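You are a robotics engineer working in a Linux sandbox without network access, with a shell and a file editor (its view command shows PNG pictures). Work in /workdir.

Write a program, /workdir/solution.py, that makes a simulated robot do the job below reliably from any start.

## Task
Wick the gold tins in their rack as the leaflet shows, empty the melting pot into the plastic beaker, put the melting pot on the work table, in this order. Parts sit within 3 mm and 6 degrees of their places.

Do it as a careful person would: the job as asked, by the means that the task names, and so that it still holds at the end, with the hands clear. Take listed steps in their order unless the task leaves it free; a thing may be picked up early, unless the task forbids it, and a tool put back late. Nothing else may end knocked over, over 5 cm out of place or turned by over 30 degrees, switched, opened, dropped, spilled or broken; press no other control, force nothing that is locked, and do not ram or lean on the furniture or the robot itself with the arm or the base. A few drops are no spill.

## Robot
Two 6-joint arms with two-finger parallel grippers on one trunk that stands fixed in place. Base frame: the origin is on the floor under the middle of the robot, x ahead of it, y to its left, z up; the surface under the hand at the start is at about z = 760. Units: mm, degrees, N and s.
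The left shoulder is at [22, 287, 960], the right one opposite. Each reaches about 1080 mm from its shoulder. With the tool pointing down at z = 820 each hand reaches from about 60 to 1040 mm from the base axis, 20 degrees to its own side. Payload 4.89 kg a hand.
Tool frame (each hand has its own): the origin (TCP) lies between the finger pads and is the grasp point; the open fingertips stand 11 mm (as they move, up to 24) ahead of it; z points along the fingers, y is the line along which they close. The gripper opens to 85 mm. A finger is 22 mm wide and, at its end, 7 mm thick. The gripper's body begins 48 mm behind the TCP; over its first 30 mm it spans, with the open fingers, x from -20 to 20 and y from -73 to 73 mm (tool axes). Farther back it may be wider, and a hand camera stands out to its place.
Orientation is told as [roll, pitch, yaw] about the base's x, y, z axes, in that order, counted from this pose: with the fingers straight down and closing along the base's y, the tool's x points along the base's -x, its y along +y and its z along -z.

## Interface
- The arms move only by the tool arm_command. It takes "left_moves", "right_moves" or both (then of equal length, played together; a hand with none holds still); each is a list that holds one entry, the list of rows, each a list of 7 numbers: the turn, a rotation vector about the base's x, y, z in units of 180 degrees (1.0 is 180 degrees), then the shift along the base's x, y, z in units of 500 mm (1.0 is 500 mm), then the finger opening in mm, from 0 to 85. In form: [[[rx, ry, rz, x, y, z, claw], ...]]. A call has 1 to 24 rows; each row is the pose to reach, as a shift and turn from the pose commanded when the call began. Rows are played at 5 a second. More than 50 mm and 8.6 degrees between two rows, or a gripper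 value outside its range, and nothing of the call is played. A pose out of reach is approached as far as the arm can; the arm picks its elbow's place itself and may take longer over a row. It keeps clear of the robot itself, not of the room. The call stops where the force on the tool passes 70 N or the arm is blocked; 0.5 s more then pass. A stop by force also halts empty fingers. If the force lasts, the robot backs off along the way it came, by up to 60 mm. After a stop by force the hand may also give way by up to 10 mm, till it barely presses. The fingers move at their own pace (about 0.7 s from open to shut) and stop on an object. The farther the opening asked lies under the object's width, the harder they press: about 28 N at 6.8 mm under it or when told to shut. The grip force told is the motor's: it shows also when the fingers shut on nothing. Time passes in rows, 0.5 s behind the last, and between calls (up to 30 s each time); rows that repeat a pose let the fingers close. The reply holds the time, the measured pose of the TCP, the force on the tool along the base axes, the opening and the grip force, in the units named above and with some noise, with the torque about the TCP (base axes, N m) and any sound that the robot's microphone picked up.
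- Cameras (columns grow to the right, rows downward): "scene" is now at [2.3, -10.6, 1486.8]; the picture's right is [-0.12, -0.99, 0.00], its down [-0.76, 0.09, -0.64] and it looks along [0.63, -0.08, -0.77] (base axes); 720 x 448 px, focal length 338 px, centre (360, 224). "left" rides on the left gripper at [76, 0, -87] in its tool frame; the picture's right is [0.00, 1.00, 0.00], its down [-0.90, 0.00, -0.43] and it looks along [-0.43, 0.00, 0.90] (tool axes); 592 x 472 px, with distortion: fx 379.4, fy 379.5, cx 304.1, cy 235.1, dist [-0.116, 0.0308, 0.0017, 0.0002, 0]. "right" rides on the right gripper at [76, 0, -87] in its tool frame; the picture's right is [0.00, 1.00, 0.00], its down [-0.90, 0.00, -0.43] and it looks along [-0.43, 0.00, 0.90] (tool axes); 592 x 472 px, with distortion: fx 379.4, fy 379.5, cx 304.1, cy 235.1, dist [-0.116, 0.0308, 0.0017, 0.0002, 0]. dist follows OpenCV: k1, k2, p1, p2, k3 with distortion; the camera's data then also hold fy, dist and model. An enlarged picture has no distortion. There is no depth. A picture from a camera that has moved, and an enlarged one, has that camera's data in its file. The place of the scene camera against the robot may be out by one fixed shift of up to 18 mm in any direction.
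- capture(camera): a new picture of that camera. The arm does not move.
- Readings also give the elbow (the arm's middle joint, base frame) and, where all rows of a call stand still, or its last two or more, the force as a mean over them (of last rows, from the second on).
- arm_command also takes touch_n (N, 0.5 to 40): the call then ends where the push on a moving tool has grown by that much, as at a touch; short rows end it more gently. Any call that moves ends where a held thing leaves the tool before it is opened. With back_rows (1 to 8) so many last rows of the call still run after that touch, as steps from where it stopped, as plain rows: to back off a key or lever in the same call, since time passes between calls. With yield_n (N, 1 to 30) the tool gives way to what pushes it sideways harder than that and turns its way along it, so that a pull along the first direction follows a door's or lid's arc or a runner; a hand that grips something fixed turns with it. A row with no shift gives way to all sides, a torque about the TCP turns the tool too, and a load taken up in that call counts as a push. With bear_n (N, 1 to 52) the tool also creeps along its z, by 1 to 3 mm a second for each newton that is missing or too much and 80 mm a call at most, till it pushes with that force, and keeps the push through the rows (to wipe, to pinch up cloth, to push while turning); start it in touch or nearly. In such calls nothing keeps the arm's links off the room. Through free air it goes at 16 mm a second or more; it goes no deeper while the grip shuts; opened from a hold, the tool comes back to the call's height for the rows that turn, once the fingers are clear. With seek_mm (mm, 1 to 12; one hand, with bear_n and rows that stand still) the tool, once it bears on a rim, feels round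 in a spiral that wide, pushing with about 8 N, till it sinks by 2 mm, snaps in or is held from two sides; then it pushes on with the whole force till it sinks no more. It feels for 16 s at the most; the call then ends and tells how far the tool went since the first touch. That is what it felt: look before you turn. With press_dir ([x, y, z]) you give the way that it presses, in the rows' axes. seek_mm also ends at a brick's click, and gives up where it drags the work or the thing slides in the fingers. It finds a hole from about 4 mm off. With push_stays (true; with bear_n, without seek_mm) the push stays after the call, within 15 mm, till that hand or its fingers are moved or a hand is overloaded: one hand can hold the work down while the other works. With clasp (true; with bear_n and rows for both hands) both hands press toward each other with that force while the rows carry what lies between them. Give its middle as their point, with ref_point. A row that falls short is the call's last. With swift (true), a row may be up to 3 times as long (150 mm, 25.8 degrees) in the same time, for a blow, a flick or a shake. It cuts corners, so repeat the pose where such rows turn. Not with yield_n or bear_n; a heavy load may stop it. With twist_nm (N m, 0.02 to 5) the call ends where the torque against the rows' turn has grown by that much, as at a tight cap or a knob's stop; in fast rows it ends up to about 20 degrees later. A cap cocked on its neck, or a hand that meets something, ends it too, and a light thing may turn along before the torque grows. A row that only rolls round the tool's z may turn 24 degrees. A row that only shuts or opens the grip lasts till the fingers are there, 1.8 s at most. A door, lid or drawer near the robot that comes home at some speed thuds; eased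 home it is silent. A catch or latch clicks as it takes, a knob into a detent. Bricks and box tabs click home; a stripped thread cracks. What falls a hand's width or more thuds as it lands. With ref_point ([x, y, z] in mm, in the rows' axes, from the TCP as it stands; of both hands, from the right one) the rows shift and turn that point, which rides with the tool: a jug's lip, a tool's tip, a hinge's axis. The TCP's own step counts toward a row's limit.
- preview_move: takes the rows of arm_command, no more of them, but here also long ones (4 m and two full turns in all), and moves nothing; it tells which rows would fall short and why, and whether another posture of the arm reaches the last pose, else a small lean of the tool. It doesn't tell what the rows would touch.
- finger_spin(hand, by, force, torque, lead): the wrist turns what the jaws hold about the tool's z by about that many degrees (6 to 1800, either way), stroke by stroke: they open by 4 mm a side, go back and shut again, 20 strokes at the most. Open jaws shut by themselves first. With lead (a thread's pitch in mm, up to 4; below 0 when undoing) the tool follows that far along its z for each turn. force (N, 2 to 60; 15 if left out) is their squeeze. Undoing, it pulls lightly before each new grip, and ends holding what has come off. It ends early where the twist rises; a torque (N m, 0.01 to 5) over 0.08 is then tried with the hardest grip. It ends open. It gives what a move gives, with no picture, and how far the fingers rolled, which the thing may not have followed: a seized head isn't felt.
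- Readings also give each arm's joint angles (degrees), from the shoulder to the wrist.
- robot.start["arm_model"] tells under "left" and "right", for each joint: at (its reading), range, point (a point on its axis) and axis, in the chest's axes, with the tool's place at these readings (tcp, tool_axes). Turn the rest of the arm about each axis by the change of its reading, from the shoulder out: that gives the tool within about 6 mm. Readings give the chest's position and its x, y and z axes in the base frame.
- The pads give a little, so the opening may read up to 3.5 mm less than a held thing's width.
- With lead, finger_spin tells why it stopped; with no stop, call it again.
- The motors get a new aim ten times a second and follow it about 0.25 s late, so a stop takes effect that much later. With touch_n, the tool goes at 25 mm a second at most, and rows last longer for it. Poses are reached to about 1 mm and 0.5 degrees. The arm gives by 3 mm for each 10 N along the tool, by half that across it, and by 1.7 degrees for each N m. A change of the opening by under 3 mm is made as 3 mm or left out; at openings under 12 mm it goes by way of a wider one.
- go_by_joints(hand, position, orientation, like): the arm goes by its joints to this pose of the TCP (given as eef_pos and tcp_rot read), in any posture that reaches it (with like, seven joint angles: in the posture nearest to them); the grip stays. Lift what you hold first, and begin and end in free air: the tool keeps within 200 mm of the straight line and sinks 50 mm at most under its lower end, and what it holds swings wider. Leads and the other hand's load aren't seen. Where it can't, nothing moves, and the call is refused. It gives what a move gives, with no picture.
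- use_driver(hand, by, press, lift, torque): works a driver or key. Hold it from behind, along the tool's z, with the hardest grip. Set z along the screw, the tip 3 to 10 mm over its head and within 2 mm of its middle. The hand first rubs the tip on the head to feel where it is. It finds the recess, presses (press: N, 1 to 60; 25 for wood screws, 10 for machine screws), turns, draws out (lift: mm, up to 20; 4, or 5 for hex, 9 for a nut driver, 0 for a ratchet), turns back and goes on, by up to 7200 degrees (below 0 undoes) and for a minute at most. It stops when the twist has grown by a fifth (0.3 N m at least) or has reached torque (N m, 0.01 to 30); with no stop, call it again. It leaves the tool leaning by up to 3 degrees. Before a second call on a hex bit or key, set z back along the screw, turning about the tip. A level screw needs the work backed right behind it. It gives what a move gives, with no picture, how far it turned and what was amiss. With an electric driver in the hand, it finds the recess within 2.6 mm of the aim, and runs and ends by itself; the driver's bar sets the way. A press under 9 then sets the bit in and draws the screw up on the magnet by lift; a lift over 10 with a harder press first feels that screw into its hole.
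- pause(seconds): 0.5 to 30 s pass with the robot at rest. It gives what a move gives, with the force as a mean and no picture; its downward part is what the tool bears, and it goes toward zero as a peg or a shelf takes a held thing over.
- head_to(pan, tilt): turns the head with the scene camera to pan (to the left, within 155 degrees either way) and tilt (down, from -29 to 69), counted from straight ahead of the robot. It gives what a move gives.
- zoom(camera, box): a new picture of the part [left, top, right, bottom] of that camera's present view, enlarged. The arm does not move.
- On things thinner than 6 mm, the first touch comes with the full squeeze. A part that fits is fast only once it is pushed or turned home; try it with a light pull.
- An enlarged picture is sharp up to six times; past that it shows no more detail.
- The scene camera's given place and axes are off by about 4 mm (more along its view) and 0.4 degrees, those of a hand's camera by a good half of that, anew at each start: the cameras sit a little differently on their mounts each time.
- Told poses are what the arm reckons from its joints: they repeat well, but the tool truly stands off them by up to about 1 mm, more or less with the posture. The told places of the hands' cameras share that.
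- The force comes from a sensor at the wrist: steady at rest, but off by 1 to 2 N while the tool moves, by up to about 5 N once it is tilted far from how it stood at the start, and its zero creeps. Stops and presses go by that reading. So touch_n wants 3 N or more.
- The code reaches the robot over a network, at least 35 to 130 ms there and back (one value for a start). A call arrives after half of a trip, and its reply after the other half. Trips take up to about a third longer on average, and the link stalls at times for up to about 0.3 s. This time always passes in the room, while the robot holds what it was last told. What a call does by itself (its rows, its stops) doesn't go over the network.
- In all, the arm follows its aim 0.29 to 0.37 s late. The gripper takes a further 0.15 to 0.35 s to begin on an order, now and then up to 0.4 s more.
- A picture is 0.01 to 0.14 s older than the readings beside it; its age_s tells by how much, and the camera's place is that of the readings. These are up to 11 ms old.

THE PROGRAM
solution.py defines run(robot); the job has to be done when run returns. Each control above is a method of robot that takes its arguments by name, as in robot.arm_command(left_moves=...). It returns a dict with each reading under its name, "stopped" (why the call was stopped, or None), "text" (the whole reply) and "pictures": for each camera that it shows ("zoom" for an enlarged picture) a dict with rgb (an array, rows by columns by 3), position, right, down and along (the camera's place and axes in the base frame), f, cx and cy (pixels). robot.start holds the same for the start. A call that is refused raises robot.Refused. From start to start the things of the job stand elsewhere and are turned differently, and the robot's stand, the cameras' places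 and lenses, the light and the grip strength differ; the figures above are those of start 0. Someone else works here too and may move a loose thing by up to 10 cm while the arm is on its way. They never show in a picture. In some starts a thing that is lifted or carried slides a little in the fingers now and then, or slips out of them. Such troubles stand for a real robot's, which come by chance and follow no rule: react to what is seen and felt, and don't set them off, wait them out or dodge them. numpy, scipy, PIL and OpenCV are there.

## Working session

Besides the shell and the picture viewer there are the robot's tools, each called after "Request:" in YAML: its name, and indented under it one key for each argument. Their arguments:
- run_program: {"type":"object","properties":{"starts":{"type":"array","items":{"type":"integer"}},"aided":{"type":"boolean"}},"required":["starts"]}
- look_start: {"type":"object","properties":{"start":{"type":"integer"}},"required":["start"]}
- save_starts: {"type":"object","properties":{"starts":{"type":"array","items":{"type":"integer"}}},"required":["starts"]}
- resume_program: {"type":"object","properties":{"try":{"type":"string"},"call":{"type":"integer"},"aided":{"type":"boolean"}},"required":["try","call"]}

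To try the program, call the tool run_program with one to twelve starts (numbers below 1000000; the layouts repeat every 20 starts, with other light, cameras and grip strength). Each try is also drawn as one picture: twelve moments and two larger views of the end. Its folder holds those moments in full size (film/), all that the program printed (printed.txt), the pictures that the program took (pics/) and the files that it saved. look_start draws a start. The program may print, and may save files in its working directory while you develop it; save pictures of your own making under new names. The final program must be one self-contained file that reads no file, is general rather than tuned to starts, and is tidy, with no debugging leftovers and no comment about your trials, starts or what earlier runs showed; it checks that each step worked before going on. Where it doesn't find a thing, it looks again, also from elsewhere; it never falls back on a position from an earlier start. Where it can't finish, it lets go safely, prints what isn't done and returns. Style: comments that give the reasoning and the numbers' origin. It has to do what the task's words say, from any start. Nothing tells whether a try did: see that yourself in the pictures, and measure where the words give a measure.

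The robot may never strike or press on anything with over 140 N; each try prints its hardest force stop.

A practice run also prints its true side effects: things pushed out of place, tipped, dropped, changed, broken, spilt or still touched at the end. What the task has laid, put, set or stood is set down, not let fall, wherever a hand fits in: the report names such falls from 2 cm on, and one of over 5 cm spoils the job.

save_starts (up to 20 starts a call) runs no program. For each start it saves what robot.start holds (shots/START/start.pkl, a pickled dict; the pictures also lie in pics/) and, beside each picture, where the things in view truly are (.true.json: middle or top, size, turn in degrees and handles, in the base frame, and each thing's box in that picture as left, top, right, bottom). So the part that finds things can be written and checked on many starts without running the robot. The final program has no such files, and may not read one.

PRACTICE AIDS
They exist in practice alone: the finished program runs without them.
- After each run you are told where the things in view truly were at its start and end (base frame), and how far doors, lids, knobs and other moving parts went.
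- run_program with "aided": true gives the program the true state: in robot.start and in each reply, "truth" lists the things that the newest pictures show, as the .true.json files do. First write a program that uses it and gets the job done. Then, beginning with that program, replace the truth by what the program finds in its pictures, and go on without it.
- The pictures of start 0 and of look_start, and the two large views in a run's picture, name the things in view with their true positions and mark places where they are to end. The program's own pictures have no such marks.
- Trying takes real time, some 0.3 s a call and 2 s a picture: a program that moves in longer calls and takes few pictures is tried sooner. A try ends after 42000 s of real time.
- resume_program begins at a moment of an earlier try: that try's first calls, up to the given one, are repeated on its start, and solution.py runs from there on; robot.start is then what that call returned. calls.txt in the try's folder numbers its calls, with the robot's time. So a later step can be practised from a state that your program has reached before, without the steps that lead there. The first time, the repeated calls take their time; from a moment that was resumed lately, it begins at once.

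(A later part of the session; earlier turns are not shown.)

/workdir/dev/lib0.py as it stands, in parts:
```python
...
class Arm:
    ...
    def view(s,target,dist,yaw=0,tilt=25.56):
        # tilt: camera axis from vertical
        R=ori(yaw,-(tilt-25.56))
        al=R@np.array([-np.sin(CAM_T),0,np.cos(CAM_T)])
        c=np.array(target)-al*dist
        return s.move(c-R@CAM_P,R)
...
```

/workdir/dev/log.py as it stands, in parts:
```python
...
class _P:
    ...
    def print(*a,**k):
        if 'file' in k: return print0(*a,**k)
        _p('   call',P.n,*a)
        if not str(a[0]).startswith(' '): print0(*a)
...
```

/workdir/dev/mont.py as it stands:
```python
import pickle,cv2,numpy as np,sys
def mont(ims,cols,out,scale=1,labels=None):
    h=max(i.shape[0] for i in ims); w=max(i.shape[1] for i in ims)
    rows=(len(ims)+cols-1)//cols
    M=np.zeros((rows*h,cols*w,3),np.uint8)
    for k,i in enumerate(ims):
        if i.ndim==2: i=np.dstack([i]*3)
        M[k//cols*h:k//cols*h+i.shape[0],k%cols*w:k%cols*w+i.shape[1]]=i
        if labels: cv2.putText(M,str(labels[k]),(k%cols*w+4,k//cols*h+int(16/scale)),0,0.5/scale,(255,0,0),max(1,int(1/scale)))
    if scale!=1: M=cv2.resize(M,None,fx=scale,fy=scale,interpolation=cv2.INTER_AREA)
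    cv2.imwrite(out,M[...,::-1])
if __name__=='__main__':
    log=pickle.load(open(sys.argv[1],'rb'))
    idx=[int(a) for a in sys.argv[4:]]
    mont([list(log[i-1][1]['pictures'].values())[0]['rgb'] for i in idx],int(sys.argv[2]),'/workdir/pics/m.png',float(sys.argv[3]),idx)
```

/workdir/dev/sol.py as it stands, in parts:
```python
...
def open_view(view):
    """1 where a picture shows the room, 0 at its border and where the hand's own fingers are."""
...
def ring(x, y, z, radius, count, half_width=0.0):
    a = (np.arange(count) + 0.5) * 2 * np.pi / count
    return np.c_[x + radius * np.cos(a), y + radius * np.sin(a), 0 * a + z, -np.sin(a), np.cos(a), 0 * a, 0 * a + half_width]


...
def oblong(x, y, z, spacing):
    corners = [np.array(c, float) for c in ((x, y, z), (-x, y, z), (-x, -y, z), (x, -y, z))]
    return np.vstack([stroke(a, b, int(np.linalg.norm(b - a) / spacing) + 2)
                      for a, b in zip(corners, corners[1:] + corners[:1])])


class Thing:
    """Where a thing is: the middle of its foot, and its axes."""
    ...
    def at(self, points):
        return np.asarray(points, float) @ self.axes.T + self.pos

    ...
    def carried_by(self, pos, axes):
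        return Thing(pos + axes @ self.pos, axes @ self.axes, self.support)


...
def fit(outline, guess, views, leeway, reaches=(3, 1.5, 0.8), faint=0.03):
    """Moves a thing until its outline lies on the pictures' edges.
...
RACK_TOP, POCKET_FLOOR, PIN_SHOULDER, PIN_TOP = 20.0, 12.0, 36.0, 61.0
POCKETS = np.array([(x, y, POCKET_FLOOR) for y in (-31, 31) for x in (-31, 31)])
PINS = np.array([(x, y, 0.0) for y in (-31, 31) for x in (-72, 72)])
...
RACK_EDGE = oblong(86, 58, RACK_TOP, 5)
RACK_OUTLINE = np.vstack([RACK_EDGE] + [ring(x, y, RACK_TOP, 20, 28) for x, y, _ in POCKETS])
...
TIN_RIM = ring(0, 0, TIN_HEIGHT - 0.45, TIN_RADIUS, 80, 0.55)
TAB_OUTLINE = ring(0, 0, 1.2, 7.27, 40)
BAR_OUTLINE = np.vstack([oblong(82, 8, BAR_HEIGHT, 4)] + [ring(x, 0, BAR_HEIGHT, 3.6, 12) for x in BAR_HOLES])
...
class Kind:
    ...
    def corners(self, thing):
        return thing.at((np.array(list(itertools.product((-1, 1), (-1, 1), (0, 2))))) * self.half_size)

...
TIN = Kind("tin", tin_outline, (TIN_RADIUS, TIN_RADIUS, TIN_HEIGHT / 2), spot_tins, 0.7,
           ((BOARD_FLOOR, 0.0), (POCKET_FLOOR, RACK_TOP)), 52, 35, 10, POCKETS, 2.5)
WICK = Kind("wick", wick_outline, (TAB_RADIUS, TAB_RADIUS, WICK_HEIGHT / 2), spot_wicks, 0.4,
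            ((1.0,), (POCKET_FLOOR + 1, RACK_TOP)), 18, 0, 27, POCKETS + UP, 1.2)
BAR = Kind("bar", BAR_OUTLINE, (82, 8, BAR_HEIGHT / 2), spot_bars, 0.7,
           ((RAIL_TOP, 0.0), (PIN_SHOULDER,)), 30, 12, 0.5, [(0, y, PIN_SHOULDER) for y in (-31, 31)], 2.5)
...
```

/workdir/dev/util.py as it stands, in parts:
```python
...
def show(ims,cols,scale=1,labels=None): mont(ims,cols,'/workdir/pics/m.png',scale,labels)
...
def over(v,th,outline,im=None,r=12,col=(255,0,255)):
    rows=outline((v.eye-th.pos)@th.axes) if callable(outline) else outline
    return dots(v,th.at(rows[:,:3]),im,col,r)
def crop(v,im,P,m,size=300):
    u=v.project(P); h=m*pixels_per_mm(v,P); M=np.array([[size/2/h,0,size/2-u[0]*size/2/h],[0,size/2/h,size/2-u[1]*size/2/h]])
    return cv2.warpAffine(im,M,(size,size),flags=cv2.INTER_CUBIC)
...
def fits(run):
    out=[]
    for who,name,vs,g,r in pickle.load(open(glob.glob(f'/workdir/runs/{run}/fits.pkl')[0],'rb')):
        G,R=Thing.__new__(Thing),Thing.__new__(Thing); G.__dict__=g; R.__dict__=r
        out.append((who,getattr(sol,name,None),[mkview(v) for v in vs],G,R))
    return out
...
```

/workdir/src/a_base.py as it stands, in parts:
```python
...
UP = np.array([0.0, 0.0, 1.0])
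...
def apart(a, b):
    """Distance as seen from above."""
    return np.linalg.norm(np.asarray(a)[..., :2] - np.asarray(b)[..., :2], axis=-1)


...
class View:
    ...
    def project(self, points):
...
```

```bash
cd /workdir; cat runs/022_start1/printed.txt | head -60; cat runs/022_start4/dev.txt | cut -c1-170 | sed -E 's/ +/ /g; s/\[ /[/g' | sed -n 9,80p
```

```text
8 t45 find_pot POT_OUTLINE [921.38 309.88 894.97] d [0.73 -1. 0.32] rot [0. 0. 0.] s0.65
16 t73 fetch tin_outline [590.12 116.75 763.86] d [0.01 0.36 0. ] rot [0. 0. 0.] s0.67
 call 27 grip 37.7 5.6 [45 0 0]
17 t86 measure_rack RACK_OUTLINE [605.74 -59.38 760.34] d [1.74 0.62 0.34] rot [0. 0. 1.] s0.41
18 t86 measure_rack RACK_OUTLINE [604.69 -53.8 759.57] d [0.69 0.2 -0.08] rot [0. 0. 0.7] s0.69
19 t86 measure_rack RACK_OUTLINE [540.12 -203.92 753.22] d [4.12 -3.92 -6.44] rot [0. 0. -0.] s0.54
20 t86 measure_held held_tin_outline [-0.83 -0.43 33.71] d [-0.29 -0.43 0.37] rot [0.2 0.5 -0. ] s1.00
 call 36 put tin [-0.1 -0.2 9.9] [0.9 0.8 5.6] [-0.5 0.3 0.5] 37.2 5.3 [45. -1.2 0.2] True
21 t103 measure_rack RACK_OUTLINE [604.81 -53.85 759.33] d [0.12 -0.05 -0.25] rot [0. 0. -0.] s0.67
22 t103 measure_held held_tin_outline [0.14 -0.21 33.37] d [0.98 0.22 -0.34] rot [-1.6 5.4 0. ] s1.00
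 call 46 put tin [-0.1 0.2 9.3] [0.2 0.1 6.9] [-0.3 0.2 0.7] 37.2 5.1 [45. -6.3 -1.8] True
23 t119 measure_rack RACK_OUTLINE [603.74 -55.74 761.39] d [-1.07 -1.89 2.06] rot [0. 0. 0.2] s0.66
24 t119 measure_held held_tin_outline [1.19 0.02 32.63] d [1.04 0.23 -0.74] rot [-0.6 5.2 -0. ] s1.00
 call 56 put tin [-0.1 -0.2 10.1] [-0.1 0. 3.9] [0. -0.7 0.6] 36.9 4.2 [45. -11.1 -3.4] True
25 t137 measure_rack RACK_OUTLINE [605.76 -53.07 758.92] d [2.02 2.67 -2.47] rot [0. 0. 0.] s0.86
26 t137 measure_held held_tin_outline [2.17 0. 32.71] d [0.98 -0.02 0.08] rot [0.1 10.3 0. ] s0.98
 call 66 put tin [0. -0.1 9.7] [0.5 -0. 5.2] [0. -1.1 0.5] 36.9 4.2 [0. -21.4 -1.4] True
27 t158 measure_rack RACK_OUTLINE [605.31 -53.29 759.45] d [-0.45 -0.21 0.53] rot [0. 0. -0.1] s0.94
28 t158 measure_held held_tin_outline [5.96 -0.26 27.51] d [3.79 -0.26 -5.2 ] rot [1.3 8.4 -0. ] s0.90
 call 77 put tin [0.1 0. 9.5] [0.2 0.5 8.1] [-0.6 -0.6 -1.1] 36.9 3.3 [-120. -30.1 0.6] True
29 t174 measure_rack RACK_OUTLINE [605.15 -53.16 759.36] d [-0.16 0.12 -0.09] rot [0. 0. 0.1] s0.96
30 t174 measure_held held_tin_outline [3.55 -0.53 29.16] d [-2.41 -0.27 1.65] rot [0.9 -5.7 -0. ] s0.98
 call 87 put tin [-0.1 0.2 10.3] [0.4 0.3 6.7] [-0.9 -0.3 -0.7] 36.9 4.2 [-120. -24.4 1.4] True
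Traceback (most recent call last):
 File "solution.py", line 1576, in run
 try: _run(P)
 ~~~~^^^
 File "solution.py", line 1520, in run
 Placer(bench, bench.left, TIN).fill()
 ~~~~~~~~~~~~~~~~~~~~~~~~~~~~~~~~~~~^^
 File "solution.py", line 1174, in fill
 self.put(seat)
 ~~~~~~~~^^^^^^
 File "solution.py", line 1306, in put
 raise Trouble(f"a {kind.name} won't go into its place")
<run_path>.Trouble: a tin won't go into its place
```

View /workdir/runs/022_start1/film.png

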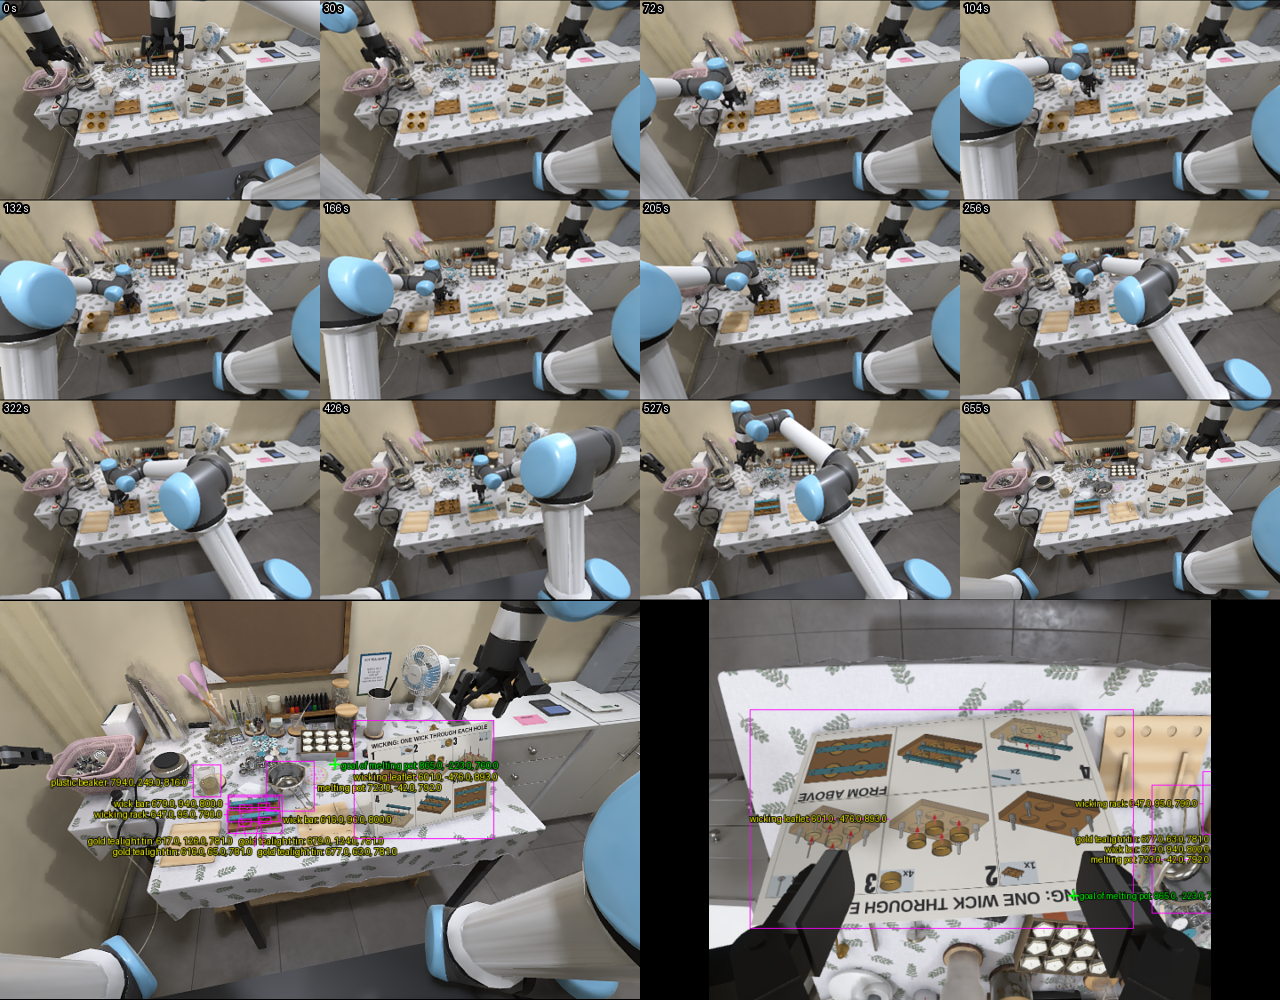

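```bash
cd /workdir; cat runs/022_start7/dev.txt | cut -c1-150 | sed -E 's/ +/ /g; s/\[ /[/g' | grep -vE "measure tin" | sed -n 1,62p; cd dev; python3 - <<'P'
from util import *
F=fits('022_start4')
v=F[18][2][0]; t=F[29][4]
im=np.clip(v.rgb*1.3,0,255).astype(np.uint8)
F7=fits('022_start7')
idx=[i for i,f in enumerate(F7) if f[0]=='measure_rack']
ims=[cv2.resize(im,None,fx=1.6,fy=1.6,interpolation=cv2.INTER_CUBIC),over(v,t,RACK_OUTLINE,im.copy(),r=8)]
ims[1]=cv2.resize(ims[1],None,fx=1.6,fy=1.6,interpolation=cv2.INTER_CUBIC)
show(ims,2)
P
```

```text
14 t43 find_pot POT_OUTLINE [864.11 352.04 896.02] d [-1.08 -1.14 0.71] rot [0. 0. -0.7] s0.62
22 t73 fetch tin_outline [511.4 188.65 763.17] d [-0.27 0.57 0. ] rot [0. 0. 0.] s0.92
 call 27 grip 37.9 7.1 [30 0 0]
23 t86 measure_rack RACK_OUTLINE [586.41 40.95 761.17] d [0.41 -1.05 1.17] rot [0. 0. 1.1] s0.23
24 t86 measure_rack RACK_OUTLINE [576.82 38.66 759.83] d [-1.18 0.66 -0.48] rot [0. 0. -0.] s0.89
25 t86 measure_rack RACK_OUTLINE [514.99 34.29 759.78] d [-3.01 -1.71 -0.53] rot [0. 0. 2.1] s0.51
26 t86 measure_held held_tin_outline [-0.19 -0.15 32.48] d [0.11 -0.15 -0.94] rot [0.2 0.5 0. ] s1.00
 call 36 put tin [0.3 0.3 10. ] [0.2 0.4 0.2] [-0.1 0.3 0.6] 37.9 7.2 [60. -1. 0.5] True
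27 t104 measure_rack RACK_OUTLINE [576.81 38.75 759.34] d [-0.01 0.08 -0.5 ] rot [0. 0. -0.] s0.93
28 t104 inspect TIN_RIM [610.55 10.12 771.34] d [0.68 0.16 0. ] rot [-0.2 -0.8 0. ] s0.95
29 t107 fetch tin_outline [429.91 201.85 763.58] d [-0.3 0.32 0. ] rot [0. 0. 0.] s0.51
 call 47 grip 37.9 7.5 [60 0 0]
30 t122 measure_rack RACK_OUTLINE [576.68 38.76 759.69] d [-0.13 0.01 0.35] rot [0. 0. 0.] s0.78
31 t122 measure_held held_tin_outline [-0.4 0. 33.26] d [0.43 0. 0.04] rot [-0.3 3.5 -0. ] s1.00
 call 56 put tin [-0.1 0.1 10. ] [-0.1 0.4 6. ] [-0.4 1. 0. ] 37.9 7.8 [135. 0.1 -0.7] True
32 t136 measure_rack RACK_OUTLINE [576.78 38.77 759.81] d [0.1 0.01 0.12] rot [0. 0. 0.] s0.81
33 t136 measure_held held_tin_outline [0.66 0.04 32.85] d [1.05 0.03 -0.41] rot [0. 4.3 -0. ] s0.96
 call 66 put tin [-0.1 -0.1 10. ] [-0.2 -0.1 6.3] [0.4 -0.1 -0.1] 37.9 7.4 [135. -4.9 -0.7] True
 call 69 t157 STOP stopped in row 6 (left hand): the held thing left the tool; the commanded pose is now the measured one
 call 69 lost the left hand lost its load [547.3 6.9 867.9]
48 t176 fetch tin_outline [511.93 260.58 762.86] d [-0.13 0.31 0. ] rot [0. 0. 0.] s0.93
 call 83 grip 37.9 8.4 [60 0 0]
49 t189 measure_rack FILLED_RACK_OUTLINE [576.86 38.5 759.89] d [0.09 -0.27 0.08] rot [0. 0. 0.] s0.82
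50 t189 measure_held held_tin_outline [-0.79 -0.19 32.11] d [-0.24 -0.19 -0.93] rot [0.1 0.3 0. ] s1.00
 call 92 put tin [0. -0.6 10.6] [-0.1 -0.1 5.9] [0. 0.8 0.4] 37.9 7.9 [60. 0.8 -0. ] True
51 t204 measure_rack FILLED_RACK_OUTLINE [576.93 38.51 759.75] d [0.06 0.01 -0.14] rot [0. 0. -0.] s0.77
52 t204 measure_held held_tin_outline [-0.05 -0.12 31.94] d [0.75 0.07 -0.17] rot [0.1 3.9 0. ] s1.00
 call 102 put tin [-0.1 0.1 10.1] [0.4 -0. 0.4] [-0.6 0.1 0.4] 37.6 14.6 [60. -5.7 -0.2] True
53 t222 measure_rack FILLED_RACK_OUTLINE [576.79 38.7 759.77] d [-0.14 0.19 0.02] rot [0. 0. 0.] s0.91
54 t222 inspect TIN_RIM [606.08 71.05 771.77] d [0.52 -0.72 0. ] rot [-0.5 -0.6 -0. ] s0.97
55 t225 fetch tin_outline [439.79 260.89 763.35] d [-0.11 0.63 0. ] rot [0. 0. 0.] s0.91
 call 113 grip 37.9 7.5 [60 0 0]
56 t239 measure_rack FILLED_RACK_OUTLINE [576.73 38.86 759.71] d [-0.06 0.16 -0.06] rot [0. 0. 0.] s0.87
57 t239 measure_held held_tin_outline [-0.15 -0.12 32.68] d [-0.37 -0.12 -0.57] rot [-0. 0.1 -0. ] s1.00
 call 122 put tin [-0. -0. 9.9] [-0.2 -0.4 6. ] [-0.1 0.1 0.5] 37.9 7.6 [135. -0.2 1.1] True
58 t254 measure_rack FILLED_RACK_OUTLINE [576.77 38.93 759.65] d [0.04 0.08 -0.06] rot [0. 0. -0.] s0.85
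59 t254 measure_held held_tin_outline [0.49 -0.14 32.46] d [0.64 -0.02 -0.22] rot [0. 3.1 0. ] s0.98
 call 132 put tin [0.1 -0.1 9.7] [-0.1 -0.2 0.3] [-0.6 0.7 0.6] 37.9 7.4 [135. -3.3 0.4] True
60 t271 measure_rack FILLED_RACK_OUTLINE [576.82 38.72 759.71] d [0.04 -0.21 0.06] rot [0. 0. -0.] s0.90
61 t271 inspect TIN_RIM [544.26 67.19 771.71] d [0.5 -0.33 0. ] rot [-0.4 0.1 -0. ] s0.99
62 t298 measure BAR_OUTLINE [505.3 -184.96 773.62] d [0.3 0.04 -0.67] rot [0. 0. 0.2] s0.83
63 t298 measure BAR_OUTLINE [555.33 -184.93 773.62] d [0.33 0.07 -0.67] rot [0. 0. 0.2] s0.83
64 t298 measure wick_outline [445.09 -118.8 762.46] d [0.09 0.2 2.17] rot [0. 0. 0.] s0.72
65 t298 measure wick_outline [445.31 -207.03 762.91] d [0.31 -0.03 2.61] rot [0. 0. 0.] s0.81
66 t298 measure wick_outline [588.21 -157.9 759.31] d [0.21 0.1 -0.98] rot [0. 0. 0.] s0.83
67 t298 measure wick_outline [460.37 -82.52 759.37] d [-0.63 -0.52 -0.92] rot [0. 0. 0.] s0.75
68 t305 fetch wick_outline [460.37 -82.45 759.37] d [-0. 0.07 0. ] rot [0. 0. 0.] s0.81
 call 158 grip 2.4 20.5 [0 0 0]
69 t318 measure_rack FILLED_RACK_OUTLINE [576.55 38.73 759.06] d [-0.27 0.01 -0.65] rot [0. 0. 0.1] s0.91
70 t318 measure_held TAB_OUTLINE [0.25 -0.16 50.53] d [0.95 -0.16 0. ] rot [0. 0. 0.] s0.80
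 call 167 put wick [-0.4 -0.1 8.2] [-0.2 0.2 0.7] [0.7 0.4 1.4] 2.4 21.2 [-15. 0.3 -0.1] True
71 t335 measure_rack FILLED_RACK_OUTLINE [576.55 39.25 758.99] d [0. 0.52 -0.07] rot [0. 0. 0.] s0.93
72 t335 inspect wick_outline [606.07 71.74 771.99] d [0.77 -0.6 0. ] rot [0. 0. 0.] s0.97
73 t338 fetch wick_outline [588.01 -157.88 759.31] d [-0.21 0.02 0. ] rot [0. 0. 0.] s0.79
 call 178 grip 2.4 20.5 [-15 0 0]
74 t351 measure_rack FILLED_RACK_OUTLINE [576.68 38.91 758.96] d [0.13 -0.34 -0.02] rot [0. 0. 0.] s0.95
75 t351 measure_held TAB_OUTLINE [0.85 -0.14 50.79] d [0.82 -0.14 0. ] rot [0. 0. 0.] s0.96
 call 187 put wick [0.3 -0.5 7.7] [-0.4 0.1 0.7] [0.5 0.3 1.1] 2.4 21.1 [-15. 0.6 -0.6] True
76 t368 measure_rack FILLED_RACK_OUTLINE [576.49 39.09 759.2 ] d [-0.19 0.19 0.23] rot [0. 0. -0.] s0.95
77 t368 inspect wick_outline [544.07 66.86 772.2 ] d [0.68 -0.99 0. ] rot [0. 0. 0.] s0.93
78 t371 fetch wick_outline [445.39 -118.87 762.46] d [0.3 -0.07 0. ] rot [0. 0. 0.] s0.97
 call 198 grip 2.4 20.4 [-15 0 0]
```

View /workdir/pics/m.png

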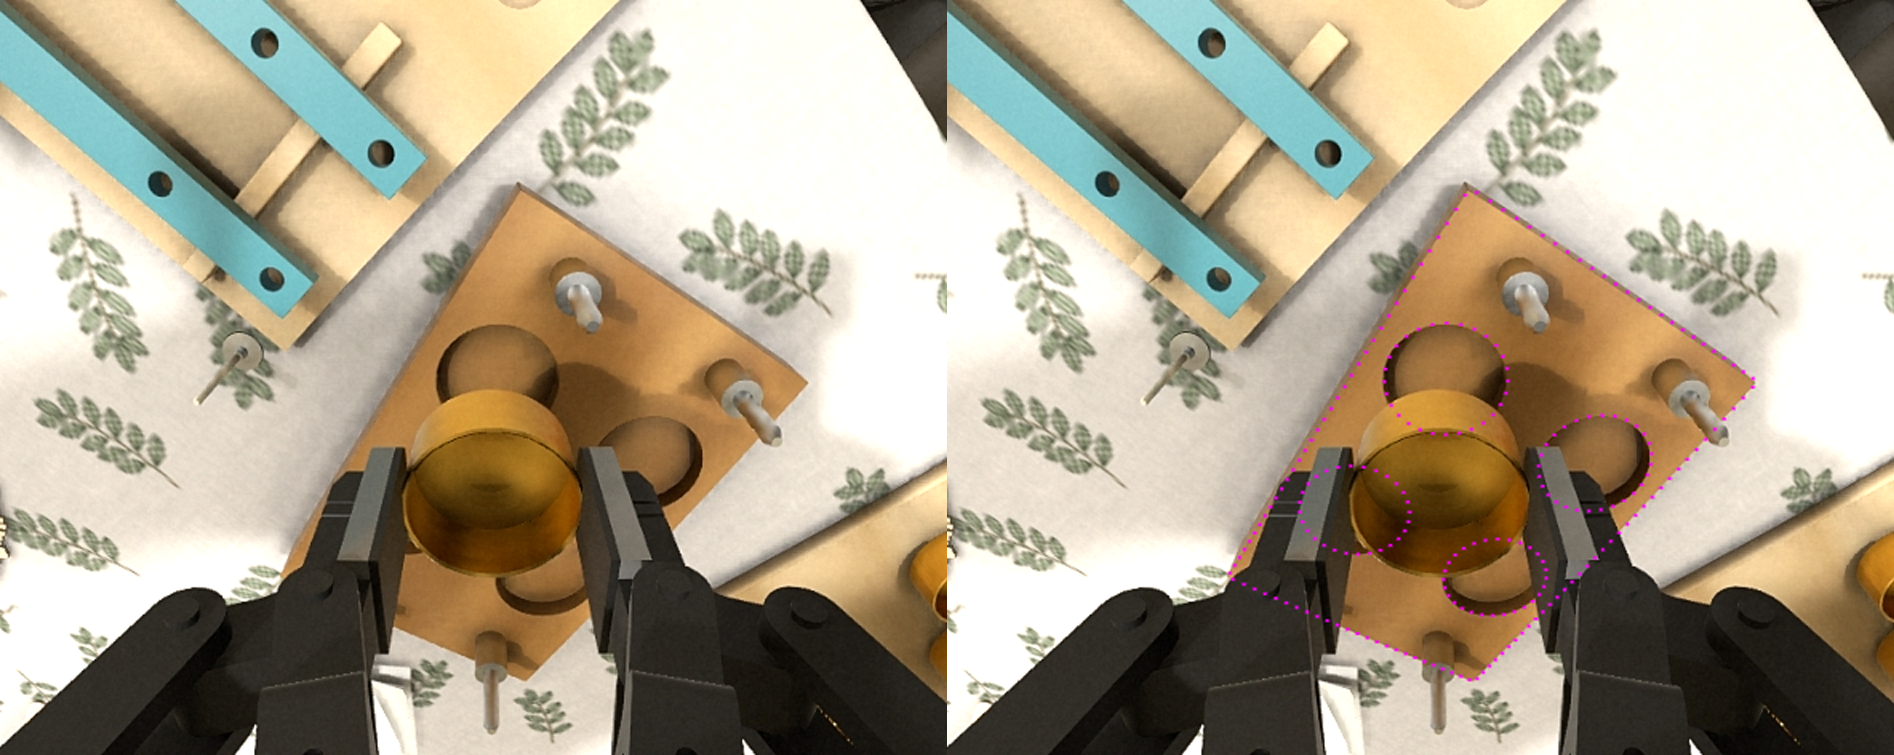

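```bash
cd /workdir; for s in 5 6; do echo == $s; cat runs/022_start$s/dev.txt | cut -c1-150 | sed -E 's/ +/ /g; s/\[ /[/g' | grep -vE "measure_rack|POT_|BAR_OUT|BEAKER" | sed -n 1,62p; done
```

```text
== 5
0 t44 measure tin_outline [445.33 200.87 763.21] d [0.33 0.25 -0.9 ] rot [0. 0. 0.] s0.80
1 t44 measure tin_outline [443.1 272.74 763.15] d [0.6 0.86 -0.96] rot [0. 0. 0.] s0.83
2 t44 measure tin_outline [351.06 273.7 763.62] d [-0.19 -0.68 -0.5 ] rot [0. 0. 0.] s0.86
3 t44 measure tin_outline [445.35 200.87 763.19] d [-0.9 1.5 3.08] rot [0. 0. 0.] s0.79
4 t44 measure tin_outline [443.13 272.74 763.11] d [-0.62 -0.39 3. ] rot [0. 0. 0.] s0.83
5 t44 measure tin_outline [351.07 273.7 763.56] d [-0.18 -1.92 3.45] rot [0. 0. 0.] s0.85
14 t73 fetch tin_outline [445.53 200.83 763.21] d [0.19 -0.05 0. ] rot [0. 0. 0.] s0.94
 call 27 grip 37.6 8.0 [0 0 0]
18 t86 measure_held held_tin_outline [0.47 -0.21 33.03] d [0.23 -0.21 -0.36] rot [0. 0.6 0. ] s1.00
 call 36 put tin [-0.2 0.2 10.3] [-0.1 0. 0.1] [-1. 0.1 0.4] 37.6 8.1 [15. -0.2 0.2] True
20 t104 inspect TIN_RIM [406.55 -15.49 770.84] d [0.02 -0.39 0. ] rot [-0.2 -0.2 -0. ] s0.96
21 t108 fetch tin_outline [443.41 272.64 763.15] d [0.31 -0.1 0. ] rot [0. 0. 0.] s0.93
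 call 47 grip 37.6 8.0 [0 0 0]
23 t122 measure_held held_tin_outline [0.06 -0.07 32.73] d [0.03 -0.07 -0.42] rot [-0.2 0.3 -0. ] s1.00
 call 56 put tin [-0. 0.2 9.9] [0.4 0.1 -0.7] [-0.6 0.2 -0.1] 37.6 9.0 [90. -0.2 -0.7] True
25 t140 inspect TIN_RIM [360.82 26.14 771.34] d [0.46 -0.1 0. ] rot [-0.1 0.1 -0. ] s0.90
26 t143 fetch tin_outline [350.84 274.39 763.62] d [-0.21 0.69 0. ] rot [0. 0. 0.] s0.92
 call 67 grip 37.6 8.9 [90 0 0]
28 t156 measure_held held_tin_outline [0.2 -0.31 33.69] d [-0.11 -0.31 -0.1 ] rot [0.5 0.5 0. ] s1.00
 call 76 put tin [0. 0. 9.9] [0.4 -0.1 0.4] [-0.6 -0.4 0.2] 37.6 8.7 [90. -1. 0.] True
30 t174 inspect TIN_RIM [448.74 30.33 771.55] d [0.69 -0.52 0. ] rot [-0.7 -0.3 0. ] s0.93
31 t192 measure tin_outline [373.44 198.21 763.78] d [-0.31 0.09 -0.33] rot [0. 0. 0.] s0.77
32 t192 measure tin_outline [373.46 198.21 763.69] d [-1.54 1.33 3.58] rot [0. 0. 0.] s0.79
33 t195 fetch tin_outline [373.33 198.72 763.69] d [-0.13 0.51 0. ] rot [0. 0. 0.] s0.88
 call 96 grip 37.6 8.8 [60 0 0]
35 t208 measure_held held_tin_outline [-0.56 -0.11 33.47] d [-0.51 -0.11 0.46] rot [-0. 0.2 -0. ] s1.00
 call 105 put tin [0. 0.2 9.7] [0.5 -0.3 -1.1] [0. 0.2 -0.1] 37.6 8.8 [90. 0.8 -1. ] True
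37 t226 inspect TIN_RIM [401.69 71.73 771.52] d [0. -0.62 0. ] rot [-0.4 0.1 0. ] s0.91
40 t252 measure wick_outline [488.01 -173.86 759.32] d [0.01 0.14 -1.58] rot [0. 0. 0.] s0.79
41 t252 measure wick_outline [344.95 -206.73 763.82] d [-0.05 0.27 2.92] rot [0. 0. 0.] s0.85
42 t252 measure wick_outline [345.11 -250.97 763.49] d [0.11 0.03 2.59] rot [0. 0. 0.] s0.89
43 t252 measure wick_outline [307.32 -101.49 759.79] d [0.32 0.51 -1.11] rot [0. 0. 0.] s0.83
44 t259 fetch wick_outline [307.13 -101.56 759.79] d [-0.19 -0.07 0. ] rot [0. 0. 0.] s0.88
 call 131 grip 2.4 38.0 [0 0 0]
46 t272 measure_held TAB_OUTLINE [0.64 0.26 51.21] d [0.78 0.26 0. ] rot [0. 0. 0.] s0.96
 call 140 put wick [-0.2 0. 7.9] [-0.1 -0.2 -0. ] [0.2 0. 1.8] 2.4 39.0 [0. -0.1 0. ] True
48 t290 inspect wick_outline [402.21 72.34 772.5 ] d [0.89 0.01 0. ] rot [0. 0. 0.] s0.96
49 t293 fetch wick_outline [488.26 -173.97 759.32] d [0.25 -0.11 0. ] rot [0. 0. 0.] s0.74
 call 151 grip 2.4 38.9 [0 0 0]
51 t306 measure_held TAB_OUTLINE [0.35 0.15 51.48] d [0.71 0.15 0. ] rot [0. 0. 0.] s1.00
 call 160 put wick [0.1 0. 8. ] [-0.2 0.1 -0.1] [0.3 -0.4 1.1] 2.4 38.5 [0. -0.5 0. ] True
53 t323 inspect wick_outline [360.42 26.65 772.96] d [0.54 0.02 0. ] rot [0. 0. 0.] s0.94
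54 t326 fetch wick_outline [344.57 -206.9 763.82] d [-0.38 -0.17 0. ] rot [0. 0. 0.] s0.96
 call 171 grip 2.4 38.9 [0 0 0]
56 t340 measure_held TAB_OUTLINE [0.96 0.25 51.38] d [0.43 0.25 0. ] rot [0. 0. 0.] s0.75
 call 180 put wick [-0.4 -0. 7.8] [-0.3 0.2 0.4] [-0.4 -0.3 1.1] 2.4 38.8 [-0. 0.5 0.5] True
58 t357 inspect wick_outline [448.45 31.04 772.55] d [0.72 -0.15 0. ] rot [0. 0. 0.] s0.94
59 t360 fetch wick_outline [344.93 -250.69 763.49] d [-0.19 0.29 0. ] rot [0. 0. 0.] s0.97
 call 191 grip 2.4 39.0 [0 0 0]
61 t374 measure_held TAB_OUTLINE [0.92 0.13 51.21] d [0.73 0.13 0. ] rot [0. 0. 0.] s0.96
 call 200 put wick [0.1 0. 8.4] [0.1 -0.5 -0.1] [0.3 -0.1 1.2] 2.4 39.2 [0. 0.2 -0.5] True
63 t391 inspect wick_outline [407.74 -15.36 772.66] d [1.33 -0.18 0. ] rot [0. 0. 0.] s0.93
 call 205 lost a wick doesn't sit well [392.1 -15.3 884.8]
64 t407 measure wick_outline [407.04 -15.3 773.24] d [-0.06 0. 0.35] rot [0. 0. 0.] s0.89
65 t407 measure wick_outline [406.96 -15.5 780.34] d [-0.14 -0.2 0.44] rot [0. 0. 0.] s0.47
 call 219 grip 16.1 17.3 [90. 0. 0.]
 call 228 put bar [0.3 0.3 26.8] [0.2 -0.1 0.5] [0.2 -0.1 1.9] 16.1 17.3 [48. -0.2 -0. ] True
 call 239 grip 16.1 17.5 [90. 0. 0.]
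 call 248 put bar [0.6 0.5 26.6] [0.4 0.6 0.4] [-0.1 -0.2 1.5] 16.1 17.2 [47.9 -0.2 0. ] True
82 t481 run wick_outline [407.64 -15.02 772.93] d [1.01 0.16 0. ] rot [0. 0. 0.] s0.72
83 t481 run wick_outline [448.39 31.46 772.93] d [0.38 0.48 0. ] rot [0. 0. 0.] s0.68
84 t489 run wick_outline [360.74 26.25 772.93] d [0.28 0.06 0. ] rot [0. 0. 0.] s0.69
== 6
0 t44 measure tin_outline [375.15 0.46 764.53] d [0.15 -0.79 0.56] rot [0. 0. 0.] s0.83
1 t44 measure tin_outline [369.63 104.68 763.88] d [-0.37 -0.32 -0.09] rot [0. 0. 0.] s0.88
2 t44 measure tin_outline [447.9 68.4 763.44] d [0.4 -0.35 -0.53] rot [0. 0. 0.] s0.89
3 t44 measure tin_outline [438.75 1.03 764.45] d [0. -0.22 0.48] rot [0. 0. 0.] s0.81
4 t44 measure tin_outline [447.91 68.4 763.42] d [-0.84 -0.35 3.44] rot [0. 0. 0.] s0.88
5 t44 measure tin_outline [375.14 0.43 764.49] d [0.14 0.43 4.52] rot [0. 0. 0.] s0.83
6 t44 measure tin_outline [438.77 1.03 764.4 ] d [-1.23 1.03 4.43] rot [0. 0. 0.] s0.81
7 t44 measure tin_outline [369.59 104.68 763.81] d [-0.41 -0.32 3.84] rot [0. 0. 0.] s0.88
16 t71 fetch tin_outline [439.17 0.97 764.45] d [0.42 -0.07 0. ] rot [0. 0. 0.] s0.74
 call 27 grip 37.2 6.3 [30 0 0]
20 t84 measure_held held_tin_outline [0.04 0.04 33.52] d [0.11 0.04 0.88] rot [-0.1 0.6 0. ] s1.00
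 call 36 put tin [0.2 0. 9.6] [0.2 -0.2 -0.2] [-0.3 0. 0.8] 37.2 6.1 [30. -0.7 -0.1] True
22 t102 inspect TIN_RIM [412.82 -168.34 771.11] d [0.1 -0.31 0. ] rot [-0.6 0.7 -0. ] s1.00
23 t105 fetch tin_outline [375.38 0.04 764.49] d [0.25 -0.39 0. ] rot [0. 0. 0.] s0.66
 call 47 grip 37.2 8.1 [30 0 0]
25 t118 measure_held held_tin_outline [-0.43 -0.01 34.11] d [0.03 -0.01 0.89] rot [0. 0.5 0. ] s1.00
 call 56 put tin [-0.3 0.3 10. ] [-0.4 0.2 -0. ] [-0.6 -0.1 1.2] 37.2 6.7 [30. -0.5 -0.4] True
27 t135 inspect TIN_RIM [473.23 -159.78 771.38] d [-0.71 0.61 0. ] rot [-0.4 0.7 -0. ] s0.99
28 t138 fetch tin_outline [448.04 68.36 763.44] d [0.14 -0.04 0. ] rot [0. 0. 0.] s0.95
 call 67 grip 37.6 9.8 [30 0 0]
30 t151 measure_held held_tin_outline [-0.25 0.14 32.84] d [0.48 0.14 -0.42] rot [-0.3 0.4 -0. ] s1.00
 call 76 put tin [-0.1 -0.5 9.6] [-0.2 -0.2 2.8] [-0.2 0. 0.5] 37.6 10.2 [-30. 0.4 -0.1] True
32 t168 inspect TIN_RIM [405.01 -104.87 771.02] d [0.02 0.91 0. ] rot [1. 0.1 -0. ] s0.99
33 t171 fetch tin_outline [369.6 104.43 763.81] d [0. -0.25 0. ] rot [0. 0. 0.] s0.94
 call 87 grip 35.2 0.0 [-30 0 0]
 call 87 lost the fingers missed a tin [369.3 104.4 867.3]
34 t195 measure tin_outline [414.38 21.31 763.86] d [0.08 -0.59 -0.11] rot [0. 0. 0.] s0.83
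35 t195 measure tin_outline [414.39 21.3 763.82] d [-1.16 1.9 3.85] rot [0. 0. 0.] s0.82
36 t198 fetch tin_outline [414.78 21.72 763.86] d [0.4 0.41 0. ] rot [0. 0. 0.] s0.83
 call 101 grip 37.6 8.5 [60 0 0]
38 t211 measure_held held_tin_outline [0.28 -0.01 34.2 ] d [-0.26 -0.01 0.36] rot [0.1 0.3 0. ] s1.00
 call 110 put tin [-0.3 0.1 9.5] [-0. -0. -0.3] [-0.4 -0.3 0.8] 37.6 8.2 [45. -0.4 -0.2] True
40 t228 inspect TIN_RIM [465.66 -98.5 771.53] d [-0.49 0.05 0. ] rot [-0.1 0.4 -0. ] s0.93
43 t254 measure wick_outline [370.81 -260.54 761.97] d [-0.19 -0.54 1.33] rot [0. 0. 0.] s0.69
50 t254 measure wick_outline [370.57 -392.57 763.64] d [-0.43 0.43 3.01] rot [0. 0. 0.] s0.91
51 t254 measure wick_outline [353.87 -439.48 758.76] d [-0.13 -0.48 -1.87] rot [0. 0. 0.] s0.87
52 t254 measure wick_outline [306.91 -235.98 759.45] d [-0.09 0.02 -1.19] rot [0. 0. 0.] s0.81
53 t261 fetch wick_outline [371.87 -261.2 762.9 ] d [0.91 0.14 0. ] rot [0. 0. 0.] s0.32
 call 132 lost a wick has been moved [371.2 -259.9 883.5]
54 t276 measure wick_outline [370.61 -392.66 763.52] d [0.41 -0.76 2.88] rot [0. 0. 0.] s0.89
55 t276 measure wick_outline [370.86 -260.87 763.19] d [-0.34 0.03 2.55] rot [0. 0. 0.] s0.86
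56 t276 measure wick_outline [306.67 -236.05 759.44] d [0.47 -0.15 -1.2 ] rot [0. 0. 0.] s0.82
57 t280 fetch wick_outline [371.12 -260.3 763.19] d [0.26 0.57 0. ] rot [0. 0. 0.] s0.82
 call 146 grip 2.4 32.7 [60 0 0]
59 t293 measure_held TAB_OUTLINE [-0.22 -0.26 51.11] d [0.5 -0.26 0. ] rot [0. 0. 0.] s0.83
 call 155 put wick [0.3 0. 8.4] [0. -0. 0.2] [1. 0.2 0.8] 2.4 32.8 [60. 0.1 -0. ] True
61 t310 inspect wick_outline [467.1 -98.51 772.07] d [0.17 0.73 0. ] rot [0. 0. 0.] s0.94
62 t312 fetch wick_outline [307.14 -235.95 759.44] d [0.47 0.1 0. ] rot [0. 0. 0.] s0.71
 call 166 grip 2.4 32.8 [60 0 0]
64 t325 measure_held TAB_OUTLINE [0.49 -0.23 50.76] d [0.47 -0.23 0. ] rot [0. 0. 0.] s0.92
 call 175 put wick [-0.2 0.3 7.5] [-0.1 0.1 -0.2] [2. 0.3 2.3] 2.4 32.4 [60. -0.1 0.2] True
66 t342 inspect wick_outline [474.54 -159.87 772.31] d [0.11 0.78 0. ] rot [0. 0. 0.] s0.97
67 t345 fetch wick_outline [370.47 -392.49 763.52] d [-0.14 0.18 0. ] rot [0. 0. 0.] s0.99
 call 186 grip 2.4 33.0 [75 0 0]
69 t358 measure_held TAB_OUTLINE [0.59 -0.22 50.99] d [0.7 -0.22 0. ] rot [0. 0. 0.] s0.92
 call 195 put wick [0.1 0.2 8.4] [0.3 0.6 0.5] [1.2 0.4 1.2] 2.4 32.6 [75. -0.6 0.6] True
71 t375 inspect wick_outline [405.88 -105.24 772.14] d [0.11 1.3 0. ] rot [0. 0. 0.] s0.94
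 call 200 lost a wick doesn't sit well [401.3 -119.9 884.9]
72 t393 measure wick_outline [272.99 -267.38 756.96] d [-0.31 -2.48 -3.68] rot [0. 0. 0.] s0.39
79 t393 measure wick_outline [405.27 -105.7 773.05] d [-0.03 0.2 0.41] rot [0. 0. 0.] s0.99
80 t393 measure wick_outline [405.26 -105.71 773.09] d [0.96 0.19 -6.55] rot [0. 0. 0.] s0.99
81 t398 fetch wick_outline [354.12 -439.28 758.76] d [0.25 0.19 0. ] rot [0. 0. 0.] s0.69
```

```bash
cd /workdir
cd dev; cat > t20.py <<'P'
from util import *
import sys
def hide(view,points):
    m=open_view(view); cv2.fillConvexPoly(m,cv2.convexHull(view.project(points).astype(np.int32)),0)
def outline_fn(pockets,foot=True,top=True,pins=True):
    def f(eye):
        low=oblong(86,58,0,5); seen=((eye-low[:,:3])*np.cross(low[:,3:6],UP)).sum(1)>0
        parts=[RACK_EDGE if top else RACK_EDGE[~seen]]+([low[seen]] if foot else [])+[ring(x,y,RACK_TOP,20,28) for x,y,_ in pockets]
        if pins: parts+=[ring(x,y,PIN_SHOULDER,6.5,16) for x,y,_ in PINS]
        return np.vstack(parts)
    return f
def cases(s):
    F=fits(f'022_start{s}'); out=[]; last=None
    good=[f[4] for f in F if f[0]=='measure_rack' and f[4].support>0.85]
    ref=Thing(np.median([g.pos for g in good],0),good[0].axes)
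    placed={TIN:[],WICK:[],BAR:[]}
    for i,(who,o,vs,g,r) in enumerate(F):
        if who=='measure_rack' and (i+1==len(F) or F[i+1][0]!='measure_rack'):
            nxt=F[i+1]; v=vs[0]; hid=[]; held=nxt[0]=='measure_held'
            kind=TIN if 'tin' in getattr(nxt[1],'__name__','') or nxt[1] is TIN_RIM else BAR if nxt[1] is BAR_OUTLINE else WICK
            if held: hid.append(kind.corners(nxt[4].carried_by(v.tcp,v.tool)))
            else: placed[kind].append(nxt[4])
            for k in (TIN,BAR):
                for t in placed[k]: hid.append(k.corners(t) if k is BAR else t.at(np.vstack([ring(0,0,z,20,12)[:,:3] for z in (8,19)])))
            pockets=[p for p in POCKETS if all(apart(ref.at(p),t.pos)>10 for t in placed[TIN]) ] if kind is TIN else []
            out.append((i,v,hid,pockets,held,kind,r))
    return ref,out
if __name__=='__main__':
  rng=np.random.default_rng(0)
  for name,kw,lee in (('top',dict(foot=False,pins=False),2),('top+pins',dict(foot=False),2),('all',{},2),('foot',dict(top=False),2),('all z.5',{},.5)):
    E=[];S=[];sp=[]
    for s in (1,3,4,5,6,7):
        ref,cs=cases(s); R=[]
        for i,v,hid,pockets,held,kind,r in cs:
            v.cache={}
            for h in hid: hide(v,h)
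            ts=[fit(outline_fn(pockets,**kw),Thing(ref.pos+np.r_[rng.normal(0,1,2),rng.normal(0,.3)],ref.axes),[v],(4,4,lee,0,0,4),(3,1.5,.8)) for _ in range(2)]
            R.append((kind is TIN,ts[0].pos,v.tool,held)); S.append(ts[0].support); sp.append(apart(ts[0].pos,ts[1].pos))
        for left in (0,1):
            P=[r for r in R if r[0]==left]
            if P:
                m=np.median([p[1] for p in P],0); E+=[np.r_[(p[1]-m)@p[2],p[3],left] for p in P]
    E=np.array(E); d=np.hypot(E[:,0],E[:,1])
    print(name,'rms',E[:,:3].std(0),'max',np.sort(d)[-4:],'held mean',E[(E[:,3]==1)&(E[:,4]==1),:3].mean(0),'support',np.percentile(S,[0,5,50]),'spread',np.sort(sp)[-4:])
P
python3 t20.py
```

```text
top rms [0.38 0.32 0.48] max [1.49 1.6  2.11 2.79] held mean [ 0.06 -0.01 -0.25] support [0.71 0.84 0.96] spread [3.16 3.7  3.92 4.33]
top+pins rms [0.18 0.18 0.17] max [0.62 0.65 0.66 0.75] held mean [-0.06 -0.1  -0.06] support [0.87 0.89 0.94] spread [2.38 2.7  2.97 3.29]
all rms [0.46 0.17 0.17] max [0.78 0.87 2.1  3.9 ] held mean [-0.08 -0.1  -0.05] support [0.58 0.77 0.93] spread [2.67 3.22 3.64 4.51]
foot rms [0.46 0.2  0.36] max [0.83 0.91 0.92 3.79] held mean [-0.11 -0.11 -0.05] support [0.56 0.86 0.93] spread [0.03 0.06 2.84 4.26]
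all z.5 rms [0.24 0.23 0.26] max [0.65 0.77 0.85 2.08] held mean [-0.12 -0.05  0.02] support [0.61 0.77 0.93] spread [0.05 0.07 2.06 2.36]
```

```bash
cd /workdir/dev; cat > t21.py <<'P'
from t20 import *
import time
rng=np.random.default_rng(0)
for name,kw,lee in (('top+pins',dict(foot=False),1),('all',{},1),('foot',dict(top=False),1)):
    E=[];S=[];W=[];Z=[]
    for s in (1,3,4,5,6,7):
        ref,cs=cases(s); R=[]
        for i,v,hid,pockets,held,kind,r in cs:
            v.cache={}
            for h in hid: hide(v,h)
            ts=[fit(outline_fn(pockets,**kw),Thing(ref.pos+[dx,dy,0],ref.axes),[v],(4,4,lee,0,0,4),(3,1.5,.8)) for dx,dy in ((0,0),(2.5,0),(-2.5,0),(0,2.5),(0,-2.5))]
            b=max(ts,key=lambda t:t.support)
            W+=[(t.support,b.support,apart(t.pos,b.pos)) for t in ts if apart(t.pos,b.pos)>.3]
            R.append((kind is TIN,b.pos,v.tool,held)); S.append(b.support)
        for left in (0,1):
            P=[r for r in R if r[0]==left]
            if P:
                m=np.median([p[1] for p in P],0); E+=[np.r_[(p[1]-m)@p[2],p[3],left] for p in P]; Z.append(m[2])
    E=np.array(E); d=np.hypot(E[:,0],E[:,1]); W=np.array(W)
    print(name,'rms',E[:,:3].std(0),'max',np.sort(d)[-4:],'held mean',E[(E[:,3]==1)&(E[:,4]==1),:3].mean(0),'support',np.percentile(S,[0,5,50]),'z',np.array(Z))
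    print(len(W),W[np.argsort(-W[:,0])][:6].ravel())
P
time python3 t21.py
```

```text
top+pins rms [0.18 0.18 0.16] max [0.62 0.64 0.65 0.74] held mean [-0.06 -0.1  -0.06] support [0.87 0.89 0.94] z [759.14 759.75 758.97 759.35 758.98 759.68 759.6  759.32 759.35 759.04 759.74]
59 [0.88 1.   3.15 0.81 0.99 5.15 0.81 0.99 1.77 0.81 1.   3.28 0.8  0.97 2.37 0.79 0.92 1.86]
all rms [0.2  0.17 0.17] max [0.64 0.65 0.78 0.87] held mean [-0.08 -0.1  -0.05] support [0.73 0.8  0.93] z [759.14 759.66 758.95 759.31 758.86 759.58 759.54 759.29 759.28 758.99 759.74]
54 [0.88 1.   3.16 0.81 0.99 5.15 0.81 0.99 1.77 0.81 1.   3.33 0.8  0.97 2.37 0.79 0.95 2.89]
foot rms [0.28 0.19 0.2 ] max [0.82 0.82 0.9  0.92] held mean [-0.09 -0.1  -0.05] support [0.77 0.86 0.94] z [759.14 759.62 758.95 759.28 758.81 759.55 759.52 759.29 759.19 758.97 759.74]
56 [0.88 1.   3.16 0.81 0.99 5.15 0.81 0.99 1.77 0.81 1.   3.36 0.8  0.97 2.37 0.79 0.96 3.37]
real	0m38.047s
user	0m37.361s
sys	0m0.383s
```

```bash
cd /workdir/dev; python3 - <<'P'
from util import *
ims=[]
for s,ids in ((1,(44,46,48)),(5,(59,61,63)),(6,(67,69,71))):
    F=fits(f'022_start{s}')
    for i in ids:
        who,o,vs,g,t=F[i]; v=vs[0]
        im=np.clip(v.rgb*1.2,0,255).astype(np.uint8)
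        ims.append(crop(v,over(v,t,TAB_OUTLINE,im,r=7),t.pos+t.axes[:,2]*3,13,380))
show(ims,3)
P
```

```text
(no output)
```

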